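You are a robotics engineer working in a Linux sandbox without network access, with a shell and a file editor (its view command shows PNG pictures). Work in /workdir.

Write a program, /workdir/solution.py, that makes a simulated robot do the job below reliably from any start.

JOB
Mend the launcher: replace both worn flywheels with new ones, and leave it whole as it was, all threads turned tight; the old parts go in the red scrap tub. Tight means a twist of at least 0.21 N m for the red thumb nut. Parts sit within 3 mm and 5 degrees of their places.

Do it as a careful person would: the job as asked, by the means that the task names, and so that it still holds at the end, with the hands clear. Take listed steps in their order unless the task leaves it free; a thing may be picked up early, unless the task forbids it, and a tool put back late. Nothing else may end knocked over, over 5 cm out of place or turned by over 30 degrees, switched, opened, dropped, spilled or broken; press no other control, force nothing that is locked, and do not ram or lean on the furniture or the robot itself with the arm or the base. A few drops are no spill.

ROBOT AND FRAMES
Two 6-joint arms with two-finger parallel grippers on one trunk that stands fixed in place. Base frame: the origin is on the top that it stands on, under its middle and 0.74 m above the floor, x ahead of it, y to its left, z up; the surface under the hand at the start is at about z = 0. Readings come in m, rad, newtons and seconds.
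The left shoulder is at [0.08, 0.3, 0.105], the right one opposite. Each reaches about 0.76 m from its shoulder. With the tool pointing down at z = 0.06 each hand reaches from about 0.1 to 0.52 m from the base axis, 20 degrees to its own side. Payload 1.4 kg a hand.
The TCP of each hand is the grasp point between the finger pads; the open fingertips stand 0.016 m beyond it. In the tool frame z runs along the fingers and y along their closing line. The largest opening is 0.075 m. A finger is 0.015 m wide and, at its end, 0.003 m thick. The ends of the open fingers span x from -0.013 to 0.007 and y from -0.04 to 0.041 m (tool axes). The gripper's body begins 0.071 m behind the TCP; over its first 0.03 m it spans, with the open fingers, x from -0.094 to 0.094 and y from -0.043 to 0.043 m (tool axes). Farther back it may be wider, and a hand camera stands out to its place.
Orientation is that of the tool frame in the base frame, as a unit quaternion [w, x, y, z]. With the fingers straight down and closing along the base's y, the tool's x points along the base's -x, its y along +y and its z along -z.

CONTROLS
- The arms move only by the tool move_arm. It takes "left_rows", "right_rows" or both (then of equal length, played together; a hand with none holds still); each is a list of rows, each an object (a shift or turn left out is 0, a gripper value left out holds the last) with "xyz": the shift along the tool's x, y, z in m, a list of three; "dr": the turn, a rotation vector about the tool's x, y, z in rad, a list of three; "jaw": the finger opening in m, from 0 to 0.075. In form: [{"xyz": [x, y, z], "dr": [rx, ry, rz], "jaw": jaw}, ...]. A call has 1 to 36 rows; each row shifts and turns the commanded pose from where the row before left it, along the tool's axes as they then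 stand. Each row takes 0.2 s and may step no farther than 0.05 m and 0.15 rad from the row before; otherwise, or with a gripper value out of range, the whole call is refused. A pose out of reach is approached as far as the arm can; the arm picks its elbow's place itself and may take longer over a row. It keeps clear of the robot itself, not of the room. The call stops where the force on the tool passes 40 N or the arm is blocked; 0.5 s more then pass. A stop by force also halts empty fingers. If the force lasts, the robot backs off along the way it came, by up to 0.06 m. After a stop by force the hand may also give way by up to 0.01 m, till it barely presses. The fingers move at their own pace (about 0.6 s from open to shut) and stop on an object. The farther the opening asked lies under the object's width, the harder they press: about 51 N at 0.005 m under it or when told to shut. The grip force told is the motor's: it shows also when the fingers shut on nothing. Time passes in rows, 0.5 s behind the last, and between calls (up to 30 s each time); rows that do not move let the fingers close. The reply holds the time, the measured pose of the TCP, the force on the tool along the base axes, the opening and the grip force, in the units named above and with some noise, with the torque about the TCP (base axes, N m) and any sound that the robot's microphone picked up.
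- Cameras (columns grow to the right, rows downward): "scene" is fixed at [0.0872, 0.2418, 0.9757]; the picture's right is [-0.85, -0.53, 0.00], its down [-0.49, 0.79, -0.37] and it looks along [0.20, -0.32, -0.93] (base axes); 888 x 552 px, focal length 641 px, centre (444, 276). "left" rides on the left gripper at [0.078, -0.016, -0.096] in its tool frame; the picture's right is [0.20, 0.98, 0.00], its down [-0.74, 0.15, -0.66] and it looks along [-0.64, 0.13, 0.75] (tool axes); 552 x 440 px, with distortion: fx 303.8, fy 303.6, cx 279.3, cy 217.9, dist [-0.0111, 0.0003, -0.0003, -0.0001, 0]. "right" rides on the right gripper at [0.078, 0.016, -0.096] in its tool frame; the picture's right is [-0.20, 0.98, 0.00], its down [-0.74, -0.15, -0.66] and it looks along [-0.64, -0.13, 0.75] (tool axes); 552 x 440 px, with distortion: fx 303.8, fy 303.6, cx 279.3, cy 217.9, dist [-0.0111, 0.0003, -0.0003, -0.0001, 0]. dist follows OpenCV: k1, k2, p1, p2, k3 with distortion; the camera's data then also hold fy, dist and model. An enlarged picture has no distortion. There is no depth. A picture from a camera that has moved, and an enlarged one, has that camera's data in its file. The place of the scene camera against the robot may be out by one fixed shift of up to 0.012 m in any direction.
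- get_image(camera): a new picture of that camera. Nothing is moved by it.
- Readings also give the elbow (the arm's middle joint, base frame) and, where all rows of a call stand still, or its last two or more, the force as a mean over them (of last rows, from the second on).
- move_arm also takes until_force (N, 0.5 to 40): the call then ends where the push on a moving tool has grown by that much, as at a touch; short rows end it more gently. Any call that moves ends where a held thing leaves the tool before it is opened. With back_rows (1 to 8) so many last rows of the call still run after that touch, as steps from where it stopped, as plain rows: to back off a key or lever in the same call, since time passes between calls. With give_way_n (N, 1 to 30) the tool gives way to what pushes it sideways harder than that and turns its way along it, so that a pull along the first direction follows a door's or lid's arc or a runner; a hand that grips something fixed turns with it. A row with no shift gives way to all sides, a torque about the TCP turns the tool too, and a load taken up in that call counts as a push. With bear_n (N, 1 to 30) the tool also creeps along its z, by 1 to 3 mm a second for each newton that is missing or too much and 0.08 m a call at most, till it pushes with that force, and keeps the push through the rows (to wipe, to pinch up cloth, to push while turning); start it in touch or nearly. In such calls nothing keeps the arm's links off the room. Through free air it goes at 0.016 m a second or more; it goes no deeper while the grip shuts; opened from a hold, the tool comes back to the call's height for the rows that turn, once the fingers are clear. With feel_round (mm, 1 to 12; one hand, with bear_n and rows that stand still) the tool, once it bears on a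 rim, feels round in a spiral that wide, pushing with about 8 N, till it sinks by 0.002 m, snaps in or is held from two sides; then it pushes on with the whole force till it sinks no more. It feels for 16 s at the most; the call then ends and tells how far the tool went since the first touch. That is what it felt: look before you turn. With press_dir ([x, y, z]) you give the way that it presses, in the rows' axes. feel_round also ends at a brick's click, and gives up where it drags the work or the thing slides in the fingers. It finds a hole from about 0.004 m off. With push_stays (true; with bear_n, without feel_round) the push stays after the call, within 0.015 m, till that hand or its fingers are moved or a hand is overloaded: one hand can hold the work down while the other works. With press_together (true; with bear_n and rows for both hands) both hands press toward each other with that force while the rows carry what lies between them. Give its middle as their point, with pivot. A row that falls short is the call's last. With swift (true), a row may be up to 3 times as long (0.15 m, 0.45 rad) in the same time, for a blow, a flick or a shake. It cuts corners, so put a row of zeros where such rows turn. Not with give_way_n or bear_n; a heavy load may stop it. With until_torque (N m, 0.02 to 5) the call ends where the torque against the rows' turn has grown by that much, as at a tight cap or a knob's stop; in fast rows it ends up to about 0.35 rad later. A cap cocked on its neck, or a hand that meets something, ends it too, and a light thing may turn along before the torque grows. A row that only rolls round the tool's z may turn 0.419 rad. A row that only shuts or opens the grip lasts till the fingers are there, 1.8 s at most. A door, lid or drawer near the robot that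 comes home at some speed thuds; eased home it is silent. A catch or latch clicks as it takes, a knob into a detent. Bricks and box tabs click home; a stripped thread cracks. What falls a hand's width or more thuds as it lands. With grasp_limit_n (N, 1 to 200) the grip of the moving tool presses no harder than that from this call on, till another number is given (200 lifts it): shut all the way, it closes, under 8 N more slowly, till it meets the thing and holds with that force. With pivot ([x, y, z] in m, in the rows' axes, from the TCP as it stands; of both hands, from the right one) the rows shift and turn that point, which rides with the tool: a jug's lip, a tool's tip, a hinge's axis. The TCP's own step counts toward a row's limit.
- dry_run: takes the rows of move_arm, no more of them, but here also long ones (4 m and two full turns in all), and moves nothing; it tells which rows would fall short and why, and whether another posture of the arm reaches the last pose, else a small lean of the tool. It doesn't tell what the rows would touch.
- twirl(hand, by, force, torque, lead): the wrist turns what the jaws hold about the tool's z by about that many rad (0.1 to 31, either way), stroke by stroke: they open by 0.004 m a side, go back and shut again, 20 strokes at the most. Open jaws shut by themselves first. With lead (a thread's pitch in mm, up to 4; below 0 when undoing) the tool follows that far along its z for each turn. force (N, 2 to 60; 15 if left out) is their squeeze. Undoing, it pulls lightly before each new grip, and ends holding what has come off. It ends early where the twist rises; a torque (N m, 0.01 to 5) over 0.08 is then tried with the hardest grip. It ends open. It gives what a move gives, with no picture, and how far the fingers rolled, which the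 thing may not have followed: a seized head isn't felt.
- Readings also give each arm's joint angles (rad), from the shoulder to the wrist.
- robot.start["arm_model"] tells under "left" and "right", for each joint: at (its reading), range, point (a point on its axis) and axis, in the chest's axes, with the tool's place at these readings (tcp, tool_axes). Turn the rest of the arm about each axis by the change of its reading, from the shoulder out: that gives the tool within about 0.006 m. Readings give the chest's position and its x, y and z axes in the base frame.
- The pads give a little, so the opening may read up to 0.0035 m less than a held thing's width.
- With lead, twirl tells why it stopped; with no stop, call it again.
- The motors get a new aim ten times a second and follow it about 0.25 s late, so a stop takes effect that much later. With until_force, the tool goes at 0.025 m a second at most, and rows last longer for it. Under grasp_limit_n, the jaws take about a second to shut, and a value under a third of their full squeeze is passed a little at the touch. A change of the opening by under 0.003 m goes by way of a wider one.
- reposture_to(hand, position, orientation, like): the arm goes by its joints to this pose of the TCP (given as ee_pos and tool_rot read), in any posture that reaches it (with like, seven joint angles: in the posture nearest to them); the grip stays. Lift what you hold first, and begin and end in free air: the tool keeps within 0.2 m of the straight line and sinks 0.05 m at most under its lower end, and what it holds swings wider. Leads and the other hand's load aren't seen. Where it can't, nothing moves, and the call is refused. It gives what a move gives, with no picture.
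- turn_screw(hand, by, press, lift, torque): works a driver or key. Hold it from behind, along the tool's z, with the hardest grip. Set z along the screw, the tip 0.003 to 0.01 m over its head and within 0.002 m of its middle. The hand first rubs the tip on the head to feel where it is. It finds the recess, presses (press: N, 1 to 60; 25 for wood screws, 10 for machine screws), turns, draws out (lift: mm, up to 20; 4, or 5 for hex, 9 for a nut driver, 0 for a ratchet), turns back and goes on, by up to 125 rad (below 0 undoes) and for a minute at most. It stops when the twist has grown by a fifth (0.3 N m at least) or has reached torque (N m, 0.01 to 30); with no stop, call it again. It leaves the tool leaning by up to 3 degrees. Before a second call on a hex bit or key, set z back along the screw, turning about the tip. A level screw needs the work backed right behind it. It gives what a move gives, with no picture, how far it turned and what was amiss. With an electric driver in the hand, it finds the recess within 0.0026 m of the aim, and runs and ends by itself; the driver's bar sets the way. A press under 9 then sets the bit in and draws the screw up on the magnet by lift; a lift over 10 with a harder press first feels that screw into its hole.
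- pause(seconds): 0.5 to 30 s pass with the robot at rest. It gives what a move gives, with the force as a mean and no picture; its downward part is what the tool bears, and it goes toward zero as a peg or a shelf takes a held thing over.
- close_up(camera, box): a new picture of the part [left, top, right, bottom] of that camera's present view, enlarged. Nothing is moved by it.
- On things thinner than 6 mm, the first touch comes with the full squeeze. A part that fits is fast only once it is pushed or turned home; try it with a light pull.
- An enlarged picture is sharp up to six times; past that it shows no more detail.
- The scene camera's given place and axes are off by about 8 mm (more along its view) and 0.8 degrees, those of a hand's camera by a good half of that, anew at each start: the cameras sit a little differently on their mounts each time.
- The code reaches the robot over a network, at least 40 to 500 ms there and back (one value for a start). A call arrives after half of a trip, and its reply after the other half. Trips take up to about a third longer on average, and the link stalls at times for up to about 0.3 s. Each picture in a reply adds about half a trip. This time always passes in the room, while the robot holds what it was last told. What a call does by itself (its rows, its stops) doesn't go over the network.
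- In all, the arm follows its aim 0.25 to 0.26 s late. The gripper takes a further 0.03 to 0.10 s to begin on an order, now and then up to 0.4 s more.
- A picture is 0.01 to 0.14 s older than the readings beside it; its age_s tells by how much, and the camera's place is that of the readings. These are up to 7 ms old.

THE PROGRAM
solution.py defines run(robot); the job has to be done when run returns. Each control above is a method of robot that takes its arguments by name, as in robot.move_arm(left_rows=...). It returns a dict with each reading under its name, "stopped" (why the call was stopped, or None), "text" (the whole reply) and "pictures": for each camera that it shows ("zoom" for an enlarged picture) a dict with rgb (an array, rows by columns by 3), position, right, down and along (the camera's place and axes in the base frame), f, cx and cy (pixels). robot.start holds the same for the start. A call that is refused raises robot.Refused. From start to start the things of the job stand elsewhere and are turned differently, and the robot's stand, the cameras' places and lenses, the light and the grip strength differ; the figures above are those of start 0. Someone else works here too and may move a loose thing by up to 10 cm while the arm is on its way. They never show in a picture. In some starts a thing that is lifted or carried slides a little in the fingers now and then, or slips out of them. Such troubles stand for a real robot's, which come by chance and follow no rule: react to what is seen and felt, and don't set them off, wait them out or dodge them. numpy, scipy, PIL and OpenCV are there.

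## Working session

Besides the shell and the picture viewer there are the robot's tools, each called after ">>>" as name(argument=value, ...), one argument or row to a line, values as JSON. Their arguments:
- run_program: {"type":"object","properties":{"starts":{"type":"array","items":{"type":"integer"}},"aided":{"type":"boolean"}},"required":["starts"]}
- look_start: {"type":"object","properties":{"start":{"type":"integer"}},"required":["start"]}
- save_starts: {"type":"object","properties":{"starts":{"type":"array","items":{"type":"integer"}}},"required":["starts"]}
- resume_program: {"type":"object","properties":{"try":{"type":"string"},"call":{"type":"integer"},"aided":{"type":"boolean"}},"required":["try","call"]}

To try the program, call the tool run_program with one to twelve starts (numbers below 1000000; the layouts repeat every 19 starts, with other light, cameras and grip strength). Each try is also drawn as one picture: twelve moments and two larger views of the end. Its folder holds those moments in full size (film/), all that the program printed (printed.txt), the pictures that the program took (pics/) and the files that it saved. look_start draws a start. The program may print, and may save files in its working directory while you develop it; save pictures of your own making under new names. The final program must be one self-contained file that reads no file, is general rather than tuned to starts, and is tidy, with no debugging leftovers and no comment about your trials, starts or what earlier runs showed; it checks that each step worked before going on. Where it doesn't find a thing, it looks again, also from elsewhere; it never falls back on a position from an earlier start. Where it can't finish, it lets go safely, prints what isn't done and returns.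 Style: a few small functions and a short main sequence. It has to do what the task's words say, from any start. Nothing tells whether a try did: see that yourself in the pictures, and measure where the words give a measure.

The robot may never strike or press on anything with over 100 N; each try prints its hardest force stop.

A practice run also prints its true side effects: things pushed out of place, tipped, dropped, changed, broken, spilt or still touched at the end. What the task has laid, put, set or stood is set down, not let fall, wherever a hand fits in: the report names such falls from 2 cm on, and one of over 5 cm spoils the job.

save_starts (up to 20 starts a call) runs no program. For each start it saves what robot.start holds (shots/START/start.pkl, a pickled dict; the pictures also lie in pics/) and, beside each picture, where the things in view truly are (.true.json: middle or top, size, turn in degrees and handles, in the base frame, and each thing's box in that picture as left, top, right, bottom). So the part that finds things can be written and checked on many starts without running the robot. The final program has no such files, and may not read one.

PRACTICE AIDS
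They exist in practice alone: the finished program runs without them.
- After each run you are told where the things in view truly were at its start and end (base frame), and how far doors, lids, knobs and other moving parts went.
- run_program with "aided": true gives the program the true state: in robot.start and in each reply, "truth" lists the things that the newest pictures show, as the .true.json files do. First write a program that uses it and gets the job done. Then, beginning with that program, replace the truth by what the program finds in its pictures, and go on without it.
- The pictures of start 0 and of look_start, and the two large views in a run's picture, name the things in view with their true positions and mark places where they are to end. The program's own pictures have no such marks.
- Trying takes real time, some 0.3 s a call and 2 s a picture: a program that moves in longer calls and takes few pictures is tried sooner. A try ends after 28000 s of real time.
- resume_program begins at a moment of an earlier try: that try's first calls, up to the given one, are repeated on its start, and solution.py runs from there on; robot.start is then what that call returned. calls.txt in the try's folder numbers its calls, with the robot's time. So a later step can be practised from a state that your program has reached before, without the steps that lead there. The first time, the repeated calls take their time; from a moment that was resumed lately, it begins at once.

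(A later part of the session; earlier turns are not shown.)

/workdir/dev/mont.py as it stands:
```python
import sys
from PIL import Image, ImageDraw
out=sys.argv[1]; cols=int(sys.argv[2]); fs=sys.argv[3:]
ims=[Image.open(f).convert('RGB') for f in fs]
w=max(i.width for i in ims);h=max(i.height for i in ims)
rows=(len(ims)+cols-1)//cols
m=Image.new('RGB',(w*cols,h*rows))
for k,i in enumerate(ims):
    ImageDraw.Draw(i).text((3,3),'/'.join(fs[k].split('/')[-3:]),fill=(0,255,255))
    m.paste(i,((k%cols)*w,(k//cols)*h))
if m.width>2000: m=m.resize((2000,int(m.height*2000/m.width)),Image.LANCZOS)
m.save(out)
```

>>> run_program(
  starts=[130,131,132,133,134,135,136,137,138,139],
)

```text
start 130: the program ran to its end; ended at 1061 s after 495 calls; force stops 0; side effects: none; picture: runs/048_start130/film.png
truly, at the start (base frame, m): launcher base middle [0.247, 0.086, 0.062], turned -72.0 degrees; wheel guard middle [0.247, 0.086, 0.104], turned -72.0 degrees; new flywheel middle [0.412, 0.009, 0.01], turned 46.0 degrees; new flywheel middle [0.249, 0.29, 0.01], turned 53.0 degrees; red thumb nut middle [0.213, 0.191, 0.115], turned -72.0 degrees; red thumb nut middle [0.282, -0.018, 0.115], turned -72.0 degrees; worn flywheel middle [0.231, 0.135, 0.069], turned -72.0 degrees; worn flywheel middle [0.263, 0.038, 0.069], turned -72.0 degrees; red scrap tub top [0.332, -0.145, 0.004], turned -90.0 degrees; drum gear middle [0.422, -0.305, 0.018], turned -79.0 degrees; double gear middle [0.337, -0.315, 0.01], turned -73.0 degrees; double gear middle [0.412, -0.395, 0.01], turned -56.0 degrees; crank pinion middle [0.332, -0.4, 0.028], turned -90.0 degrees; scrap tub middle [0.332, -0.145, 0.018], turned -90.0 degrees; launcher leaflet middle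 [0.604, 0.102, 0.133], turned -96.0 degrees; bearing bridge middle [0.402, -0.6, 0.016], turned -90.0 degrees
truly, at the end (base frame, m): launcher base middle [0.248, 0.086, 0.062], turned -71.0 degrees; wheel guard middle [0.248, 0.086, 0.104], turned -71.0 degrees; new flywheel middle [0.264, 0.038, 0.069], turned 34.0 degrees; new flywheel middle [0.231, 0.135, 0.069], turned 19.0 degrees; red thumb nut middle [0.212, 0.19, 0.115], turned -23.0 degrees; red thumb nut middle [0.284, -0.018, 0.115], turned -22.0 degrees; worn flywheel middle [0.3, -0.145, 0.014], turned 150.0 degrees; worn flywheel middle [0.366, -0.147, 0.014], turned -5.0 degrees; steel axle middle [0.252, -0.41, 0.035], turned -90.0 degrees; steel axle middle [0.252, -0.38, 0.035], turned -90.0 degrees; axle block middle [0.252, -0.365, 0.011], turned -90.0 degrees; steel axle middle [0.252, -0.32, 0.035], turned -90.0 degrees; crank pinion middle [0.332, -0.4, 0.028], turned -90.0 degrees; double gear middle [0.337, -0.315, 0.01], turned -73.0 degrees; double gear middle [0.412, -0.395, 0.01], turned -56.0 degrees; bearing bridge middle [0.402, -0.6, 0.016], turned -90.0 degrees
The launcher is mended.

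start 131: the program ran to its end; ended at 1103 s after 475 calls; force stops 0; side effects: none; picture: runs/048_start131/film.png
truly, at the start (base frame, m): launcher base middle [0.383, 0.064, 0.062], turned -94.0 degrees; wheel guard middle [0.383, 0.064, 0.104], turned -94.0 degrees; new flywheel middle [0.452, 0.342, 0.01], turned -74.0 degrees; new flywheel middle [0.243, 0.06, 0.01], turned -153.0 degrees; red thumb nut middle [0.39, 0.173, 0.115], turned -94.0 degrees; red thumb nut middle [0.376, -0.046, 0.115], turned -94.0 degrees; worn flywheel middle [0.386, 0.115, 0.069], turned -94.0 degrees; worn flywheel middle [0.38, 0.013, 0.069], turned -94.0 degrees; drum gear middle [0.422, -0.305, 0.018], turned -79.0 degrees; double gear middle [0.337, -0.315, 0.01], turned -73.0 degrees; double gear middle [0.412, -0.395, 0.01], turned -56.0 degrees; crank pinion middle [0.332, -0.4, 0.028], turned -90.0 degrees; axle block middle [0.252, -0.365, 0.011], turned -90.0 degrees; scrap tub middle [0.332, -0.145, 0.018], turned -90.0 degrees; bearing bridge middle [0.402, -0.6, 0.016], turned -90.0 degrees; bridge rest middle [0.402, -0.6, 0.006], turned -90.0 degrees
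truly, at the end (base frame, m): launcher base middle [0.383, 0.064, 0.062], turned -93.0 degrees; wheel guard middle [0.383, 0.064, 0.104], turned -93.0 degrees; new flywheel middle [0.386, 0.115, 0.069], turned 108.0 degrees; new flywheel middle [0.38, 0.013, 0.069], turned -62.0 degrees; red thumb nut middle [0.389, 0.174, 0.115], turned 42.0 degrees; steel axle middle [0.252, -0.41, 0.035], turned -90.0 degrees; steel axle middle [0.252, -0.38, 0.035], turned -90.0 degrees; steel axle middle [0.252, -0.35, 0.035], turned -90.0 degrees; axle block middle [0.252, -0.365, 0.011], turned -90.0 degrees; steel axle middle [0.252, -0.32, 0.035], turned -90.0 degrees; crank pinion middle [0.332, -0.4, 0.028], turned -90.0 degrees; double gear middle [0.337, -0.315, 0.01], turned -73.0 degrees; double gear middle [0.412, -0.395, 0.01], turned -56.0 degrees; bearing bridge middle [0.402, -0.6, 0.016], turned -90.0 degrees; bridge rest middle [0.402, -0.6, 0.006], turned -90.0 degrees; drum gear middle [0.422, -0.305, 0.018], turned -79.0 degrees
Trying again: the thumb nut has moved.
The launcher is mended.

start 132: the program ran to its end; ended at 961 s after 447 calls; force stops 0; side effects: none; picture: runs/048_start132/film.png
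truly, at the start (base frame, m): launcher base middle [0.263, 0.056, 0.062], turned -124.0 degrees; wheel guard middle [0.263, 0.056, 0.104], turned -124.0 degrees; new flywheel middle [0.045, 0.152, 0.01], turned 111.0 degrees; new flywheel middle [0.18, 0.312, 0.01], turned -82.0 degrees; red thumb nut middle [0.324, 0.148, 0.115], turned -124.0 degrees; red thumb nut middle [0.201, -0.035, 0.115], turned -124.0 degrees; worn flywheel middle [0.291, 0.099, 0.069], turned -124.0 degrees; worn flywheel middle [0.234, 0.014, 0.069], turned -124.0 degrees; red scrap tub top [0.282, -0.195, 0.004], turned -90.0 degrees; drum gear middle [0.372, -0.355, 0.018], turned -79.0 degrees; double gear middle [0.287, -0.365, 0.01], turned -73.0 degrees; scrap tub middle [0.282, -0.195, 0.018], turned -90.0 degrees; double gear middle [0.362, -0.445, 0.01], turned -56.0 degrees; crank pinion middle [0.282, -0.45, 0.028], turned -90.0 degrees; steel axle middle [0.202, -0.37, 0.035], turned -90.0 degrees; axle block middle [0.202, -0.415, 0.011], turned -90.0 degrees
truly, at the end (base frame, m): launcher base middle [0.263, 0.057, 0.062], turned -124.0 degrees; wheel guard middle [0.262, 0.057, 0.104], turned -124.0 degrees; new flywheel middle [0.234, 0.015, 0.069], turned -143.0 degrees; new flywheel middle [0.291, 0.099, 0.069], turned 39.0 degrees; red thumb nut middle [0.324, 0.148, 0.115], turned -66.0 degrees; red thumb nut middle [0.202, -0.034, 0.115], turned -100.0 degrees; worn flywheel middle [0.314, -0.196, 0.014], turned 141.0 degrees; worn flywheel middle [0.25, -0.194, 0.014], turned 124.0 degrees; red scrap tub top [0.282, -0.195, 0.004], turned -90.0 degrees; steel axle middle [0.202, -0.46, 0.035], turned -90.0 degrees; steel axle middle [0.202, -0.43, 0.035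], turned -90.0 degrees; steel axle middle [0.202, -0.4, 0.035], turned -90.0 degrees; steel axle middle [0.202, -0.37, 0.035], turned -90.0 degrees; axle block middle [0.202, -0.415, 0.011], turned -90.0 degrees; crank pinion middle [0.282, -0.45, 0.028], turned -90.0 degrees; double gear middle [0.287, -0.365, 0.01], turned -73.0 degrees
The launcher is mended.

start 133: the program ran to its end; ended at 1151 s after 459 calls; force stops 0; side effects: none; picture: runs/048_start133/film.png
truly, at the start (base frame, m): launcher base middle [0.213, 0.09, 0.062], turned -98.0 degrees; wheel guard middle [0.213, 0.09, 0.104], turned -98.0 degrees; new flywheel middle [0.403, -0.105, 0.01], turned -115.0 degrees; new flywheel middle [0.414, 0.004, 0.01], turned -38.0 degrees; red thumb nut middle [0.228, 0.199, 0.115], turned -98.0 degrees; red thumb nut middle [0.198, -0.019, 0.115], turned -98.0 degrees; worn flywheel middle [0.22, 0.14, 0.069], turned -98.0 degrees; worn flywheel middle [0.206, 0.039, 0.069], turned -98.0 degrees; red scrap tub top [0.332, -0.245, 0.004], turned -90.0 degrees; scrap tub middle [0.332, -0.245, 0.018], turned -90.0 degrees; drum gear middle [0.422, -0.405, 0.018], turned -79.0 degrees; double gear middle [0.337, -0.415, 0.01], turned -73.0 degrees; double gear middle [0.412, -0.495, 0.01], turned -56.0 degrees; crank pinion middle [0.332, -0.5, 0.028], turned -90.0 degrees; axle block middle [0.252, -0.465, 0.011], turned -90.0 degrees; launcher leaflet middle [0.63, -0.108, 0.133], turned -89.0 degrees
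truly, at the end (base frame, m): launcher base middle [0.214, 0.089, 0.062], turned -98.0 degrees; wheel guard middle [0.214, 0.089, 0.104], turned -98.0 degrees; new flywheel middle [0.208, 0.039, 0.069], turned 94.0 degrees; new flywheel middle [0.221, 0.14, 0.069], turned 43.0 degrees; red thumb nut middle [0.229, 0.198, 0.115], turned -83.0 degrees; red thumb nut middle [0.2, -0.02, 0.115], turned 7.0 degrees; worn flywheel middle [0.367, -0.247, 0.014], turned 105.0 degrees; worn flywheel middle [0.299, -0.244, 0.014], turned 146.0 degrees; red scrap tub top [0.332, -0.245, 0.004], turned -90.0 degrees; steel axle middle [0.252, -0.45, 0.035], turned -90.0 degrees; steel axle middle [0.252, -0.48, 0.035], turned -90.0 degrees; steel axle middle [0.252, -0.42, 0.035], turned -90.0 degrees; steel axle middle [0.252, -0.51, 0.035], turned -90.0 degrees; axle block middle [0.252, -0.465, 0.011], turned -90.0 degrees; crank pinion middle [0.332, -0.5, 0.028], turned -90.0 degrees; double gear middle [0.337, -0.415, 0.01], turned -73.0 degrees
The launcher is mended.

start 134: the program ran to its end; ended at 1165 s after 476 calls; force stops 0; side effects: none; picture: runs/048_start134/film.png
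truly, at the start (base frame, m): launcher base middle [0.406, 0.108, 0.062], turned -98.0 degrees; wheel guard middle [0.406, 0.108, 0.104], turned -98.0 degrees; new flywheel middle [0.276, 0.355, 0.01], turned 54.0 degrees; new flywheel middle [0.379, 0.312, 0.01], turned 33.0 degrees; red thumb nut middle [0.422, 0.217, 0.115], turned -98.0 degrees; red thumb nut middle [0.39, -0.001, 0.115], turned -98.0 degrees; worn flywheel middle [0.413, 0.158, 0.069], turned -98.0 degrees; worn flywheel middle [0.398, 0.058, 0.069], turned -98.0 degrees; red scrap tub top [0.332, -0.145, 0.004], turned -90.0 degrees; drum gear middle [0.422, -0.305, 0.018], turned -79.0 degrees; double gear middle [0.337, -0.315, 0.01], turned -73.0 degrees; double gear middle [0.412, -0.395, 0.01], turned -56.0 degrees; crank pinion middle [0.332, -0.4, 0.028], turned -90.0 degrees; scrap tub middle [0.332, -0.145, 0.018], turned -90.0 degrees; bearing bridge middle [0.402, -0.6, 0.016], turned -90.0 degrees; bridge rest middle [0.402, -0.6, 0.006], turned -90.0 degrees
truly, at the end (base frame, m): launcher base middle [0.405, 0.108, 0.062], turned -99.0 degrees; wheel guard middle [0.405, 0.108, 0.104], turned -99.0 degrees; new flywheel middle [0.413, 0.158, 0.069], turned 19.0 degrees; new flywheel middle [0.398, 0.058, 0.069], turned -133.0 degrees; red thumb nut middle [0.422, 0.217, 0.115], turned -31.0 degrees; red thumb nut middle [0.389, -0.001, 0.115], turned -48.0 degrees; worn flywheel middle [0.371, -0.146, 0.014], turned -178.0 degrees; worn flywheel middle [0.301, -0.145, 0.014], turned -61.0 degrees; red scrap tub top [0.333, -0.147, 0.004], turned -90.0 degrees; steel axle middle [0.252, -0.41, 0.035], turned -90.0 degrees; steel axle middle [0.252, -0.38, 0.035], turned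 -90.0 degrees; axle block middle [0.252, -0.365, 0.011], turned -90.0 degrees; crank pinion middle [0.332, -0.4, 0.028], turned -90.0 degrees; double gear middle [0.337, -0.315, 0.01], turned -73.0 degrees; double gear middle [0.412, -0.395, 0.01], turned -56.0 degrees; bearing bridge middle [0.402, -0.6, 0.016], turned -90.0 degrees
Trying again: the new flywheel has moved.
The launcher is mended.

start 135: the program ran to its end; ended at 1005 s after 492 calls; force stops 0; side effects: none; picture: runs/048_start135/film.png
truly, at the start (base frame, m): launcher base middle [0.288, -0.002, 0.062], turned -133.0 degrees; wheel guard middle [0.288, -0.002, 0.104], turned -133.0 degrees; new flywheel middle [0.223, 0.22, 0.01], turned 49.0 degrees; new flywheel middle [0.341, 0.22, 0.01], turned -100.0 degrees; red thumb nut middle [0.364, 0.078, 0.115], turned -133.0 degrees; red thumb nut middle [0.213, -0.082, 0.115], turned -133.0 degrees; worn flywheel middle [0.324, 0.035, 0.069], turned -133.0 degrees; worn flywheel middle [0.253, -0.039, 0.069], turned -133.0 degrees; red scrap tub top [0.332, -0.245, 0.004], turned -90.0 degrees; scrap tub middle [0.332, -0.245, 0.018], turned -90.0 degrees; drum gear middle [0.422, -0.405, 0.018], turned -79.0 degrees; double gear middle [0.337, -0.415, 0.01], turned -73.0 degrees; double gear middle [0.412, -0.495, 0.01], turned -56.0 degrees; launcher leaflet middle [0.61, -0.141, 0.133], turned -92.0 degrees; bearing bridge middle [0.402, -0.7, 0.016], turned -90.0 degrees; bridge rest middle [0.402, -0.7, 0.006], turned -90.0 degrees
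truly, at the end (base frame, m): launcher base middle [0.289, -0.002, 0.062], turned -134.0 degrees; wheel guard middle [0.289, -0.001, 0.104], turned -134.0 degrees; new flywheel middle [0.253, -0.038, 0.069], turned -118.0 degrees; new flywheel middle [0.324, 0.035, 0.069], turned -126.0 degrees; red thumb nut middle [0.365, 0.077, 0.115], turned -116.0 degrees; red thumb nut middle [0.212, -0.081, 0.115], turned -107.0 degrees; worn flywheel middle [0.365, -0.245, 0.014], turned 98.0 degrees; worn flywheel middle [0.297, -0.246, 0.014], turned -83.0 degrees; red scrap tub top [0.332, -0.245, 0.004], turned -90.0 degrees; steel axle middle [0.252, -0.45, 0.035], turned -90.0 degrees; steel axle middle [0.252, -0.48, 0.035], turned -90.0 degrees; steel axle middle [0.252, -0.42, 0.035], turned -90.0 degrees; steel axle middle [0.252, -0.51, 0.035], turned -90.0 degrees; axle block middle [0.252, -0.465, 0.011], turned -90.0 degrees; crank pinion middle [0.332, -0.5, 0.028], turned -90.0 degrees; double gear middle [0.337, -0.415, 0.01], turned -73.0 degrees
The launcher is mended.

start 136: the program ran to its end; ended at 1064 s after 458 calls; force stops 0; side effects: none; picture: runs/048_start136/film.png
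truly, at the start (base frame, m): launcher base middle [0.382, -0.302, 0.062], turned -82.0 degrees; wheel guard middle [0.382, -0.302, 0.104], turned -82.0 degrees; new flywheel middle [0.196, -0.118, 0.01], turned -171.0 degrees; new flywheel middle [0.424, -0.047, 0.01], turned 70.0 degrees; red thumb nut middle [0.366, -0.193, 0.115], turned -82.0 degrees; red thumb nut middle [0.398, -0.411, 0.115], turned -82.0 degrees; worn flywheel middle [0.375, -0.252, 0.069], turned -82.0 degrees; worn flywheel middle [0.39, -0.353, 0.069], turned -82.0 degrees; red scrap tub top [0.332, -0.545, 0.004], turned -90.0 degrees; launcher leaflet middle [0.601, -0.247, 0.133], turned -93.0 degrees; scrap tub middle [0.332, -0.545, 0.018], turned -90.0 degrees; double gear middle [0.337, -0.715, 0.01], turned -73.0 degrees
truly, at the end (base frame, m): launcher base middle [0.384, -0.302, 0.062], turned -81.0 degrees; wheel guard middle [0.384, -0.303, 0.104], turned -81.0 degrees; new flywheel middle [0.391, -0.353, 0.069], turned -16.0 degrees; new flywheel middle [0.376, -0.252, 0.069], turned 38.0 degrees; red thumb nut middle [0.367, -0.194, 0.115], turned -32.0 degrees; red thumb nut middle [0.4, -0.411, 0.115], turned -13.0 degrees; worn flywheel middle [0.367, -0.546, 0.014], turned -169.0 degrees; worn flywheel middle [0.298, -0.546, 0.014], turned -83.0 degrees; red scrap tub top [0.332, -0.545, 0.004], turned -90.0 degrees; scrap tub middle [0.332, -0.545, 0.018], turned -90.0 degrees; steel axle middle [0.252, -0.72, 0.035], turned -90.0 degrees; steel axle middle [0.252, -0.75, 0.035], turned -90.0 degrees; double gear middle [0.337, -0.715, 0.01], turned -73.0 degrees; axle block middle [0.252, -0.765, 0.011], turned -90.0 degrees; steel axle middle [0.252, -0.78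, 0.035], turned -90.0 degrees; drum gear middle [0.422, -0.705, 0.018], turned -79.0 degrees
The launcher is mended.

start 137: the program ran to its end; ended at 1090 s after 447 calls; force stops 0; side effects: none; picture: runs/048_start137/film.png
truly, at the start (base frame, m): launcher base middle [0.226, 0.075, 0.062], turned -87.0 degrees; wheel guard middle [0.226, 0.075, 0.104], turned -87.0 degrees; new flywheel middle [0.364, -0.034, 0.01], turned 74.0 degrees; new flywheel middle [0.361, 0.072, 0.01], turned -40.0 degrees; red thumb nut middle [0.221, 0.185, 0.115], turned -87.0 degrees; red thumb nut middle [0.231, -0.035, 0.115], turned -87.0 degrees; worn flywheel middle [0.224, 0.126, 0.069], turned -87.0 degrees; worn flywheel middle [0.228, 0.024, 0.069], turned -87.0 degrees; red scrap tub top [0.282, -0.195, 0.004], turned -90.0 degrees; drum gear middle [0.372, -0.355, 0.018], turned -79.0 degrees; double gear middle [0.287, -0.365, 0.01], turned -73.0 degrees; scrap tub middle [0.282, -0.195, 0.018], turned -90.0 degrees; double gear middle [0.362, -0.445, 0.01], turned -56.0 degrees; crank pinion middle [0.282, -0.45, 0.028], turned -90.0 degrees; steel axle middle [0.202, -0.37, 0.035], turned -90.0 degrees; steel axle middle [0.202, -0.4, 0.035], turned -90.0 degrees
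truly, at the end (base frame, m): launcher base middle [0.227, 0.075, 0.062], turned -87.0 degrees; wheel guard middle [0.227, 0.075, 0.104], turned -87.0 degrees; new flywheel middle [0.229, 0.024, 0.069], turned 130.0 degrees; new flywheel middle [0.224, 0.126, 0.069], turned -54.0 degrees; red thumb nut middle [0.221, 0.185, 0.115], turned -2.0 degrees; red thumb nut middle [0.232, -0.035, 0.115], turned 38.0 degrees; worn flywheel middle [0.314, -0.194, 0.014], turned 151.0 degrees; worn flywheel middle [0.248, -0.194, 0.014], turned 171.0 degrees; red scrap tub top [0.282, -0.195, 0.004], turned -90.0 degrees; steel axle middle [0.202, -0.46, 0.035], turned -90.0 degrees; steel axle middle [0.202, -0.43, 0.035], turned -90.0 degrees; steel axle middle [0.202, -0.4, 0.035], turned -90.0 degrees; steel axle middle [0.202, -0.37, 0.035], turned -90.0 degrees; axle block middle [0.202, -0.415, 0.011], turned -90.0 degrees; crank pinion middle [0.282, -0.45, 0.028], turned -90.0 degrees; double gear middle [0.287, -0.365, 0.01], turned -73.0 degrees
The launcher is mended.

start 138: the program ran to its end; ended at 962 s after 458 calls; force stops 0; side effects: none; picture: runs/048_start138/film.png
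truly, at the start (base frame, m): launcher base middle [0.227, 0.077, 0.062], turned -89.0 degrees; wheel guard middle [0.227, 0.077, 0.104], turned -89.0 degrees; new flywheel middle [0.395, -0.013, 0.01], turned -178.0 degrees; new flywheel middle [0.368, 0.216, 0.01], turned -145.0 degrees; red thumb nut middle [0.224, 0.187, 0.115], turned -89.0 degrees; red thumb nut middle [0.229, -0.033, 0.115], turned -89.0 degrees; worn flywheel middle [0.225, 0.128, 0.069], turned -89.0 degrees; worn flywheel middle [0.228, 0.026, 0.069], turned -89.0 degrees; drum gear middle [0.422, -0.305, 0.018], turned -79.0 degrees; double gear middle [0.337, -0.315, 0.01], turned -73.0 degrees; double gear middle [0.412, -0.395, 0.01], turned -56.0 degrees; crank pinion middle [0.332, -0.4, 0.028], turned -90.0 degrees; steel axle middle [0.252, -0.32, 0.035], turned -90.0 degrees; steel axle middle [0.252, -0.35, 0.035], turned -90.0 degrees; steel axle middle [0.252, -0.38, 0.035], turned -90.0 degrees; axle block middle [0.252, -0.365, 0.011], turned -90.0 degrees
truly, at the end (base frame, m): launcher base middle [0.227, 0.077, 0.062], turned -88.0 degrees; wheel guard middle [0.227, 0.076, 0.104], turned -88.0 degrees; new flywheel middle [0.228, 0.026, 0.069], turned -149.0 degrees; new flywheel middle [0.225, 0.128, 0.069], turned -119.0 degrees; red thumb nut middle [0.223, 0.187, 0.115], turned -3.0 degrees; red thumb nut middle [0.23, -0.033, 0.115], turned 28.0 degrees; worn flywheel middle [0.301, -0.146, 0.014], turned -18.0 degrees; worn flywheel middle [0.366, -0.146, 0.014], turned -22.0 degrees; steel axle middle [0.252, -0.41, 0.035], turned -90.0 degrees; steel axle middle [0.252, -0.38, 0.035], turned -90.0 degrees; steel axle middle [0.252, -0.35, 0.035], turned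 -90.0 degrees; axle block middle [0.252, -0.365, 0.011], turned -90.0 degrees; steel axle middle [0.252, -0.32, 0.035], turned -90.0 degrees; crank pinion middle [0.332, -0.4, 0.028], turned -90.0 degrees; double gear middle [0.337, -0.315, 0.01], turned -73.0 degrees; double gear middle [0.412, -0.395, 0.01], turned -56.0 degrees
The launcher is mended.

start 139: the program ran to its end; ended at 1018 s after 465 calls; force stops 0; side effects: none; picture: runs/048_start139/film.png
truly, at the start (base frame, m): launcher base middle [0.291, 0.057, 0.062], turned -99.0 degrees; wheel guard middle [0.291, 0.057, 0.104], turned -99.0 degrees; new flywheel middle [0.382, 0.289, 0.01], turned -155.0 degrees; new flywheel middle [0.427, 0.113, 0.01], turned -167.0 degrees; red thumb nut middle [0.308, 0.165, 0.115], turned -99.0 degrees; red thumb nut middle [0.275, -0.052, 0.115], turned -99.0 degrees; worn flywheel middle [0.299, 0.107, 0.069], turned -99.0 degrees; worn flywheel middle [0.284, 0.006, 0.069], turned -99.0 degrees; red scrap tub top [0.332, -0.145, 0.004], turned -90.0 degrees; drum gear middle [0.422, -0.305, 0.018], turned -79.0 degrees; double gear middle [0.337, -0.315, 0.01], turned -73.0 degrees; double gear middle [0.412, -0.395, 0.01], turned -56.0 degrees; crank pinion middle [0.332, -0.4, 0.028], turned -90.0 degrees; scrap tub middle [0.332, -0.145, 0.018], turned -90.0 degrees; bearing bridge middle [0.402, -0.6, 0.016], turned -90.0 degrees; bridge rest middle [0.402, -0.6, 0.006], turned -90.0 degrees
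truly, at the end (base frame, m): launcher base middle [0.292, 0.057, 0.062], turned -99.0 degrees; wheel guard middle [0.291, 0.057, 0.104], turned -99.0 degrees; new flywheel middle [0.299, 0.107, 0.069], turned 174.0 degrees; new flywheel middle [0.284, 0.007, 0.069], turned -4.0 degrees; red thumb nut middle [0.309, 0.166, 0.115], turned -2.0 degrees; red thumb nut middle [0.275, -0.052, 0.115], turned -73.0 degrees; worn flywheel middle [0.292, -0.144, 0.014], turned -134.0 degrees; worn flywheel middle [0.366, -0.147, 0.014], turned -23.0 degrees; red scrap tub top [0.332, -0.145, 0.004], turned -90.0 degrees; steel axle middle [0.252, -0.41, 0.035], turned -90.0 degrees; steel axle middle [0.252, -0.38, 0.035], turned -90.0 degrees; axle block middle [0.252, -0.365, 0.011], turned -90.0 degrees; crank pinion middle [0.332, -0.4, 0.028], turned -90.0 degrees; double gear middle [0.337, -0.315, 0.01], turned -73.0 degrees; double gear middle [0.412, -0.395, 0.01], turned -56.0 degrees; bearing bridge middle [0.402, -0.6, 0.016], turned -90.0 degrees
The launcher is mended.
```

```bash
cd /workdir; cmp solution.py /tmp/final_048.py && cmp solution.py runs/048_start131/solution.py && echo same; ls runs/048_start131 runs/048_start131/film; ls runs/048_start131/pics | tail -12; cat runs/048_start13*/printed.txt; ls -d runs/*start128*
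```

```text
same
runs/048_start131:
calls.txt
film
film.png
pics
printed.txt
solution.py

runs/048_start131/film:
00_0s.png
01_24s.png
02_92s.png
03_135s.png
04_196s.png
05_251s.png
06_351s.png
07_438s.png
08_622s.png
09_768s.png
10_1007s.png
11_1103s.png
447_left.json
447_left.png
450_left.json
450_left.png
456_left.json
456_left.png
463_left.json
463_left.png
466_left.json
466_left.png
524_left.json
524_left.png
The launcher is mended.
Trying again: the thumb nut has moved.
The launcher is mended.
The launcher is mended.
The launcher is mended.
Trying again: the new flywheel has moved.
The launcher is mended.
The launcher is mended.
The launcher is mended.
The launcher is mended.
The launcher is mended.
The launcher is mended.
runs/041_start128
```

View /workdir/runs/048_start131/film.png

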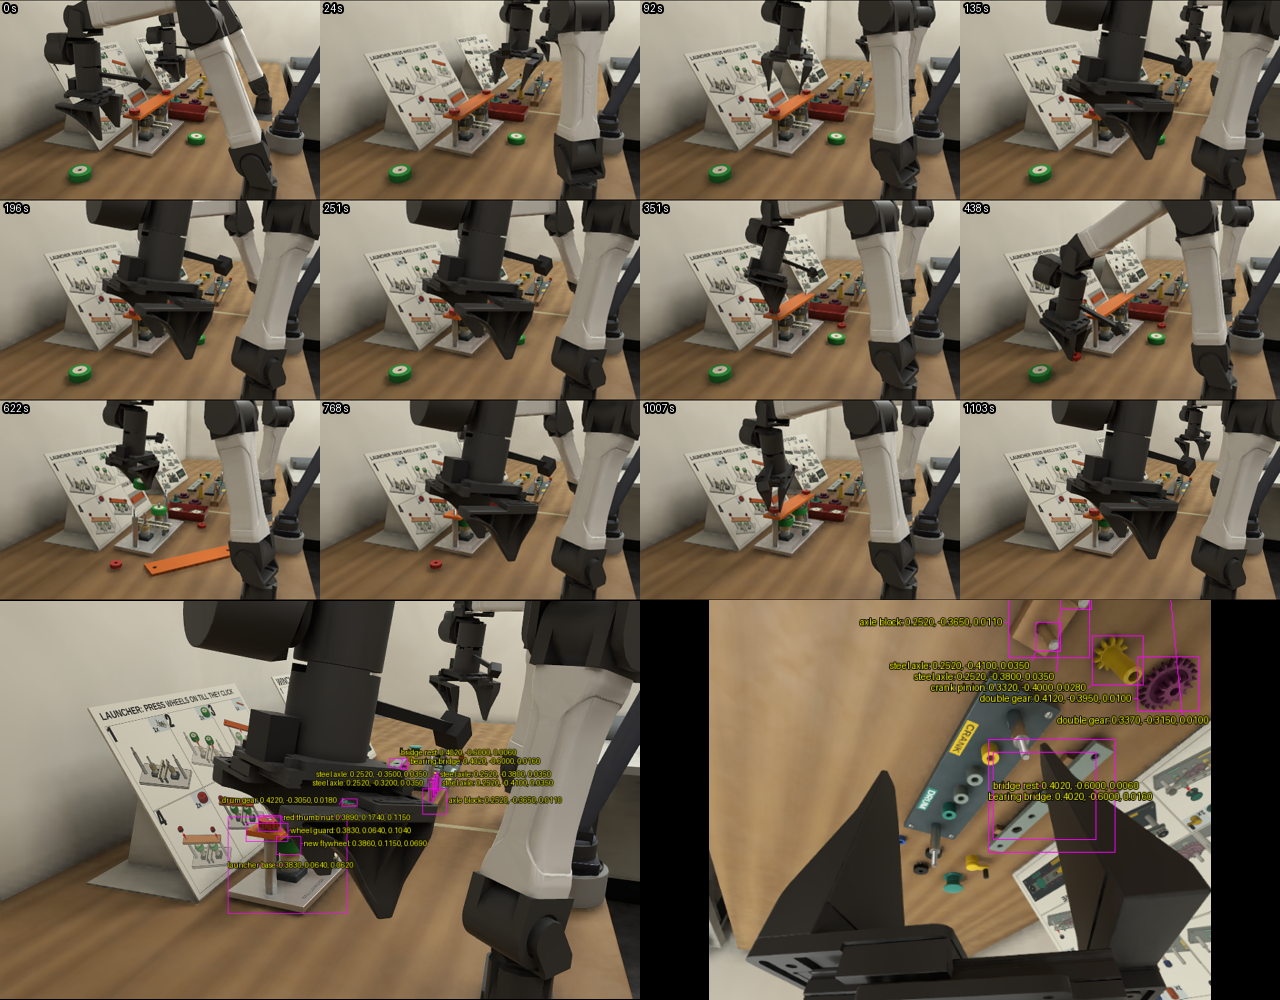

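```bash
cd /workdir; ls runs/048_start131/pics/*right.png | tail -4; ls runs/041_start128/pics/*right.png | tail -1; ls runs/041_start128/pics/*left.png | tail -1; python3 dev/mont.py /tmp/a.png 3 $(ls runs/048_start131/pics/*right.png | tail -2) runs/048_start131/pics/524_left.png runs/048_start131/film/10_1007s.png $(ls runs/041_start128/pics/*right.png | tail -1) $(ls runs/041_start128/pics/*left.png | tail -1)
```

```text
runs/048_start131/pics/364_right.png
runs/048_start131/pics/373_right.png
runs/048_start131/pics/376_right.png
runs/048_start131/pics/435_right.png
runs/041_start128/pics/397_right.png
runs/041_start128/pics/472_left.png
```

View /tmp/a.png

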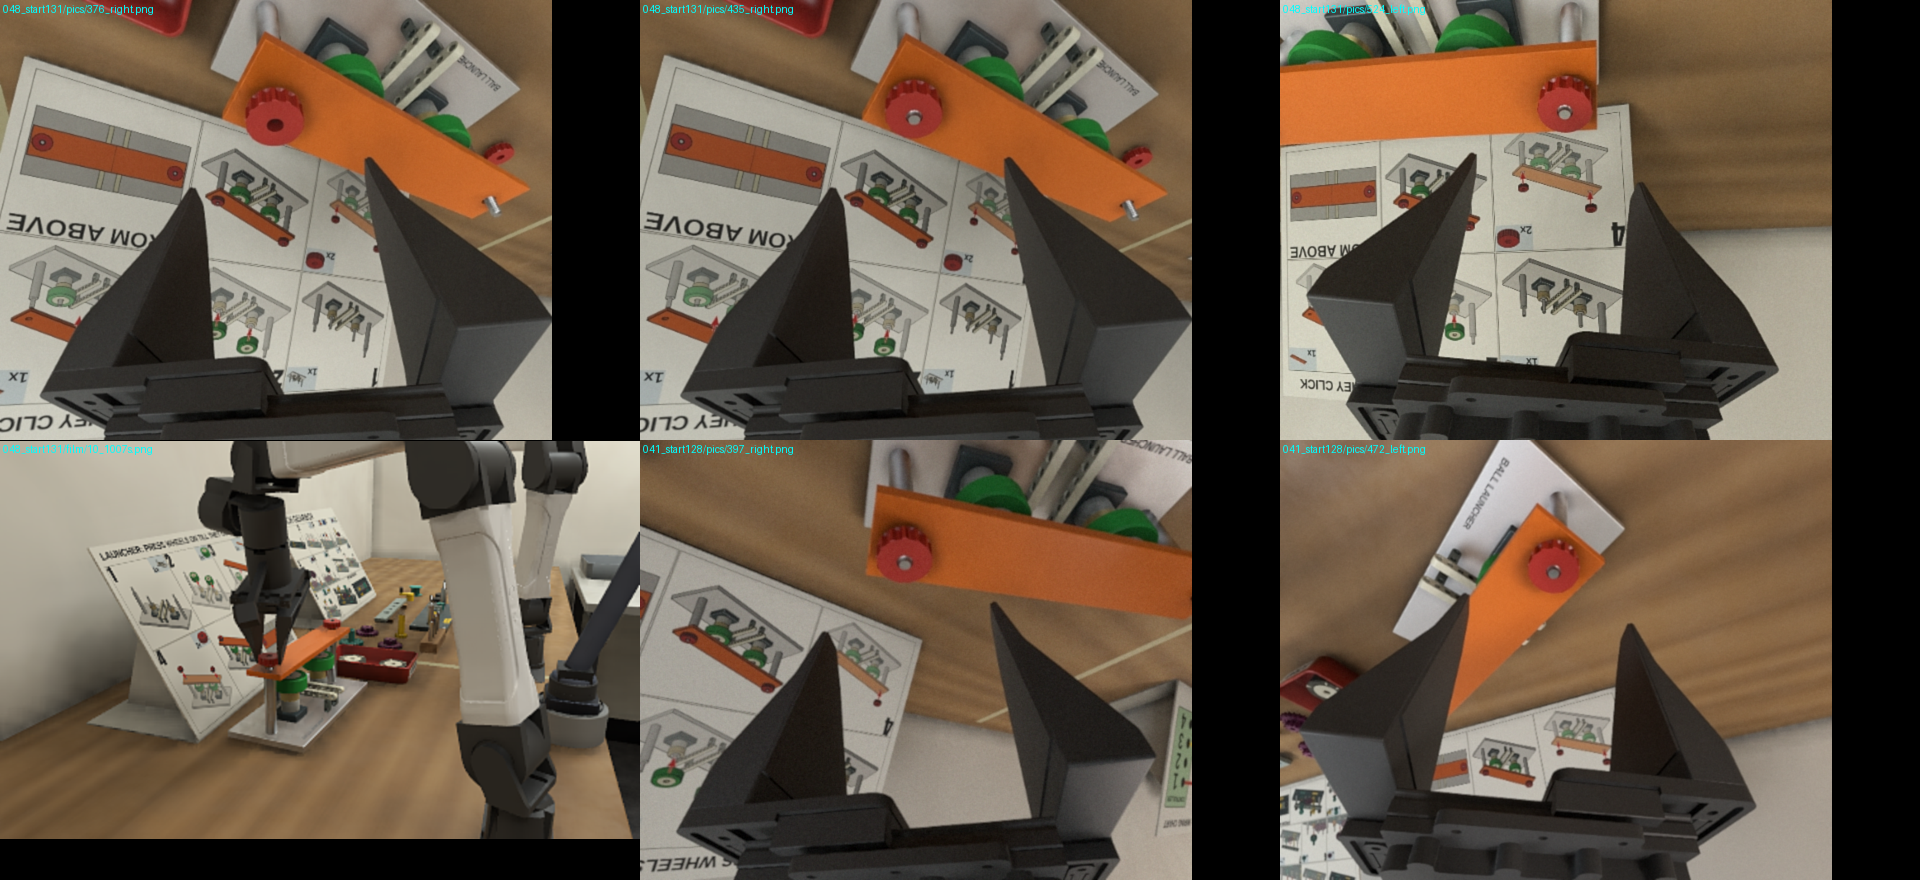

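```bash
cd /workdir; grep -nE 'open\(|pickle|truth|imwrite|import |print\(' solution.py; grep -niE '#.*(start [0-9]|trial|run [0-9]|debug|todo)' solution.py; awk 'length>120' solution.py | wc -l
```

```text
5:from collections import namedtuple
6:from contextlib import suppress
8:import cv2
9:import numpy as np
10:from scipy.spatial.transform import Rotation
678:def footprint(points):
895:                    mask = footprint(points)
914:            known = np.maximum(known, np.where(footprint(points), points[:, 2].max(), -1))
1537:            print(f"Trying again: {trouble}.")
1575:        print("The launcher is mended.")
1577:        print(f"Stopping: {reason}. Not done:",
0
```

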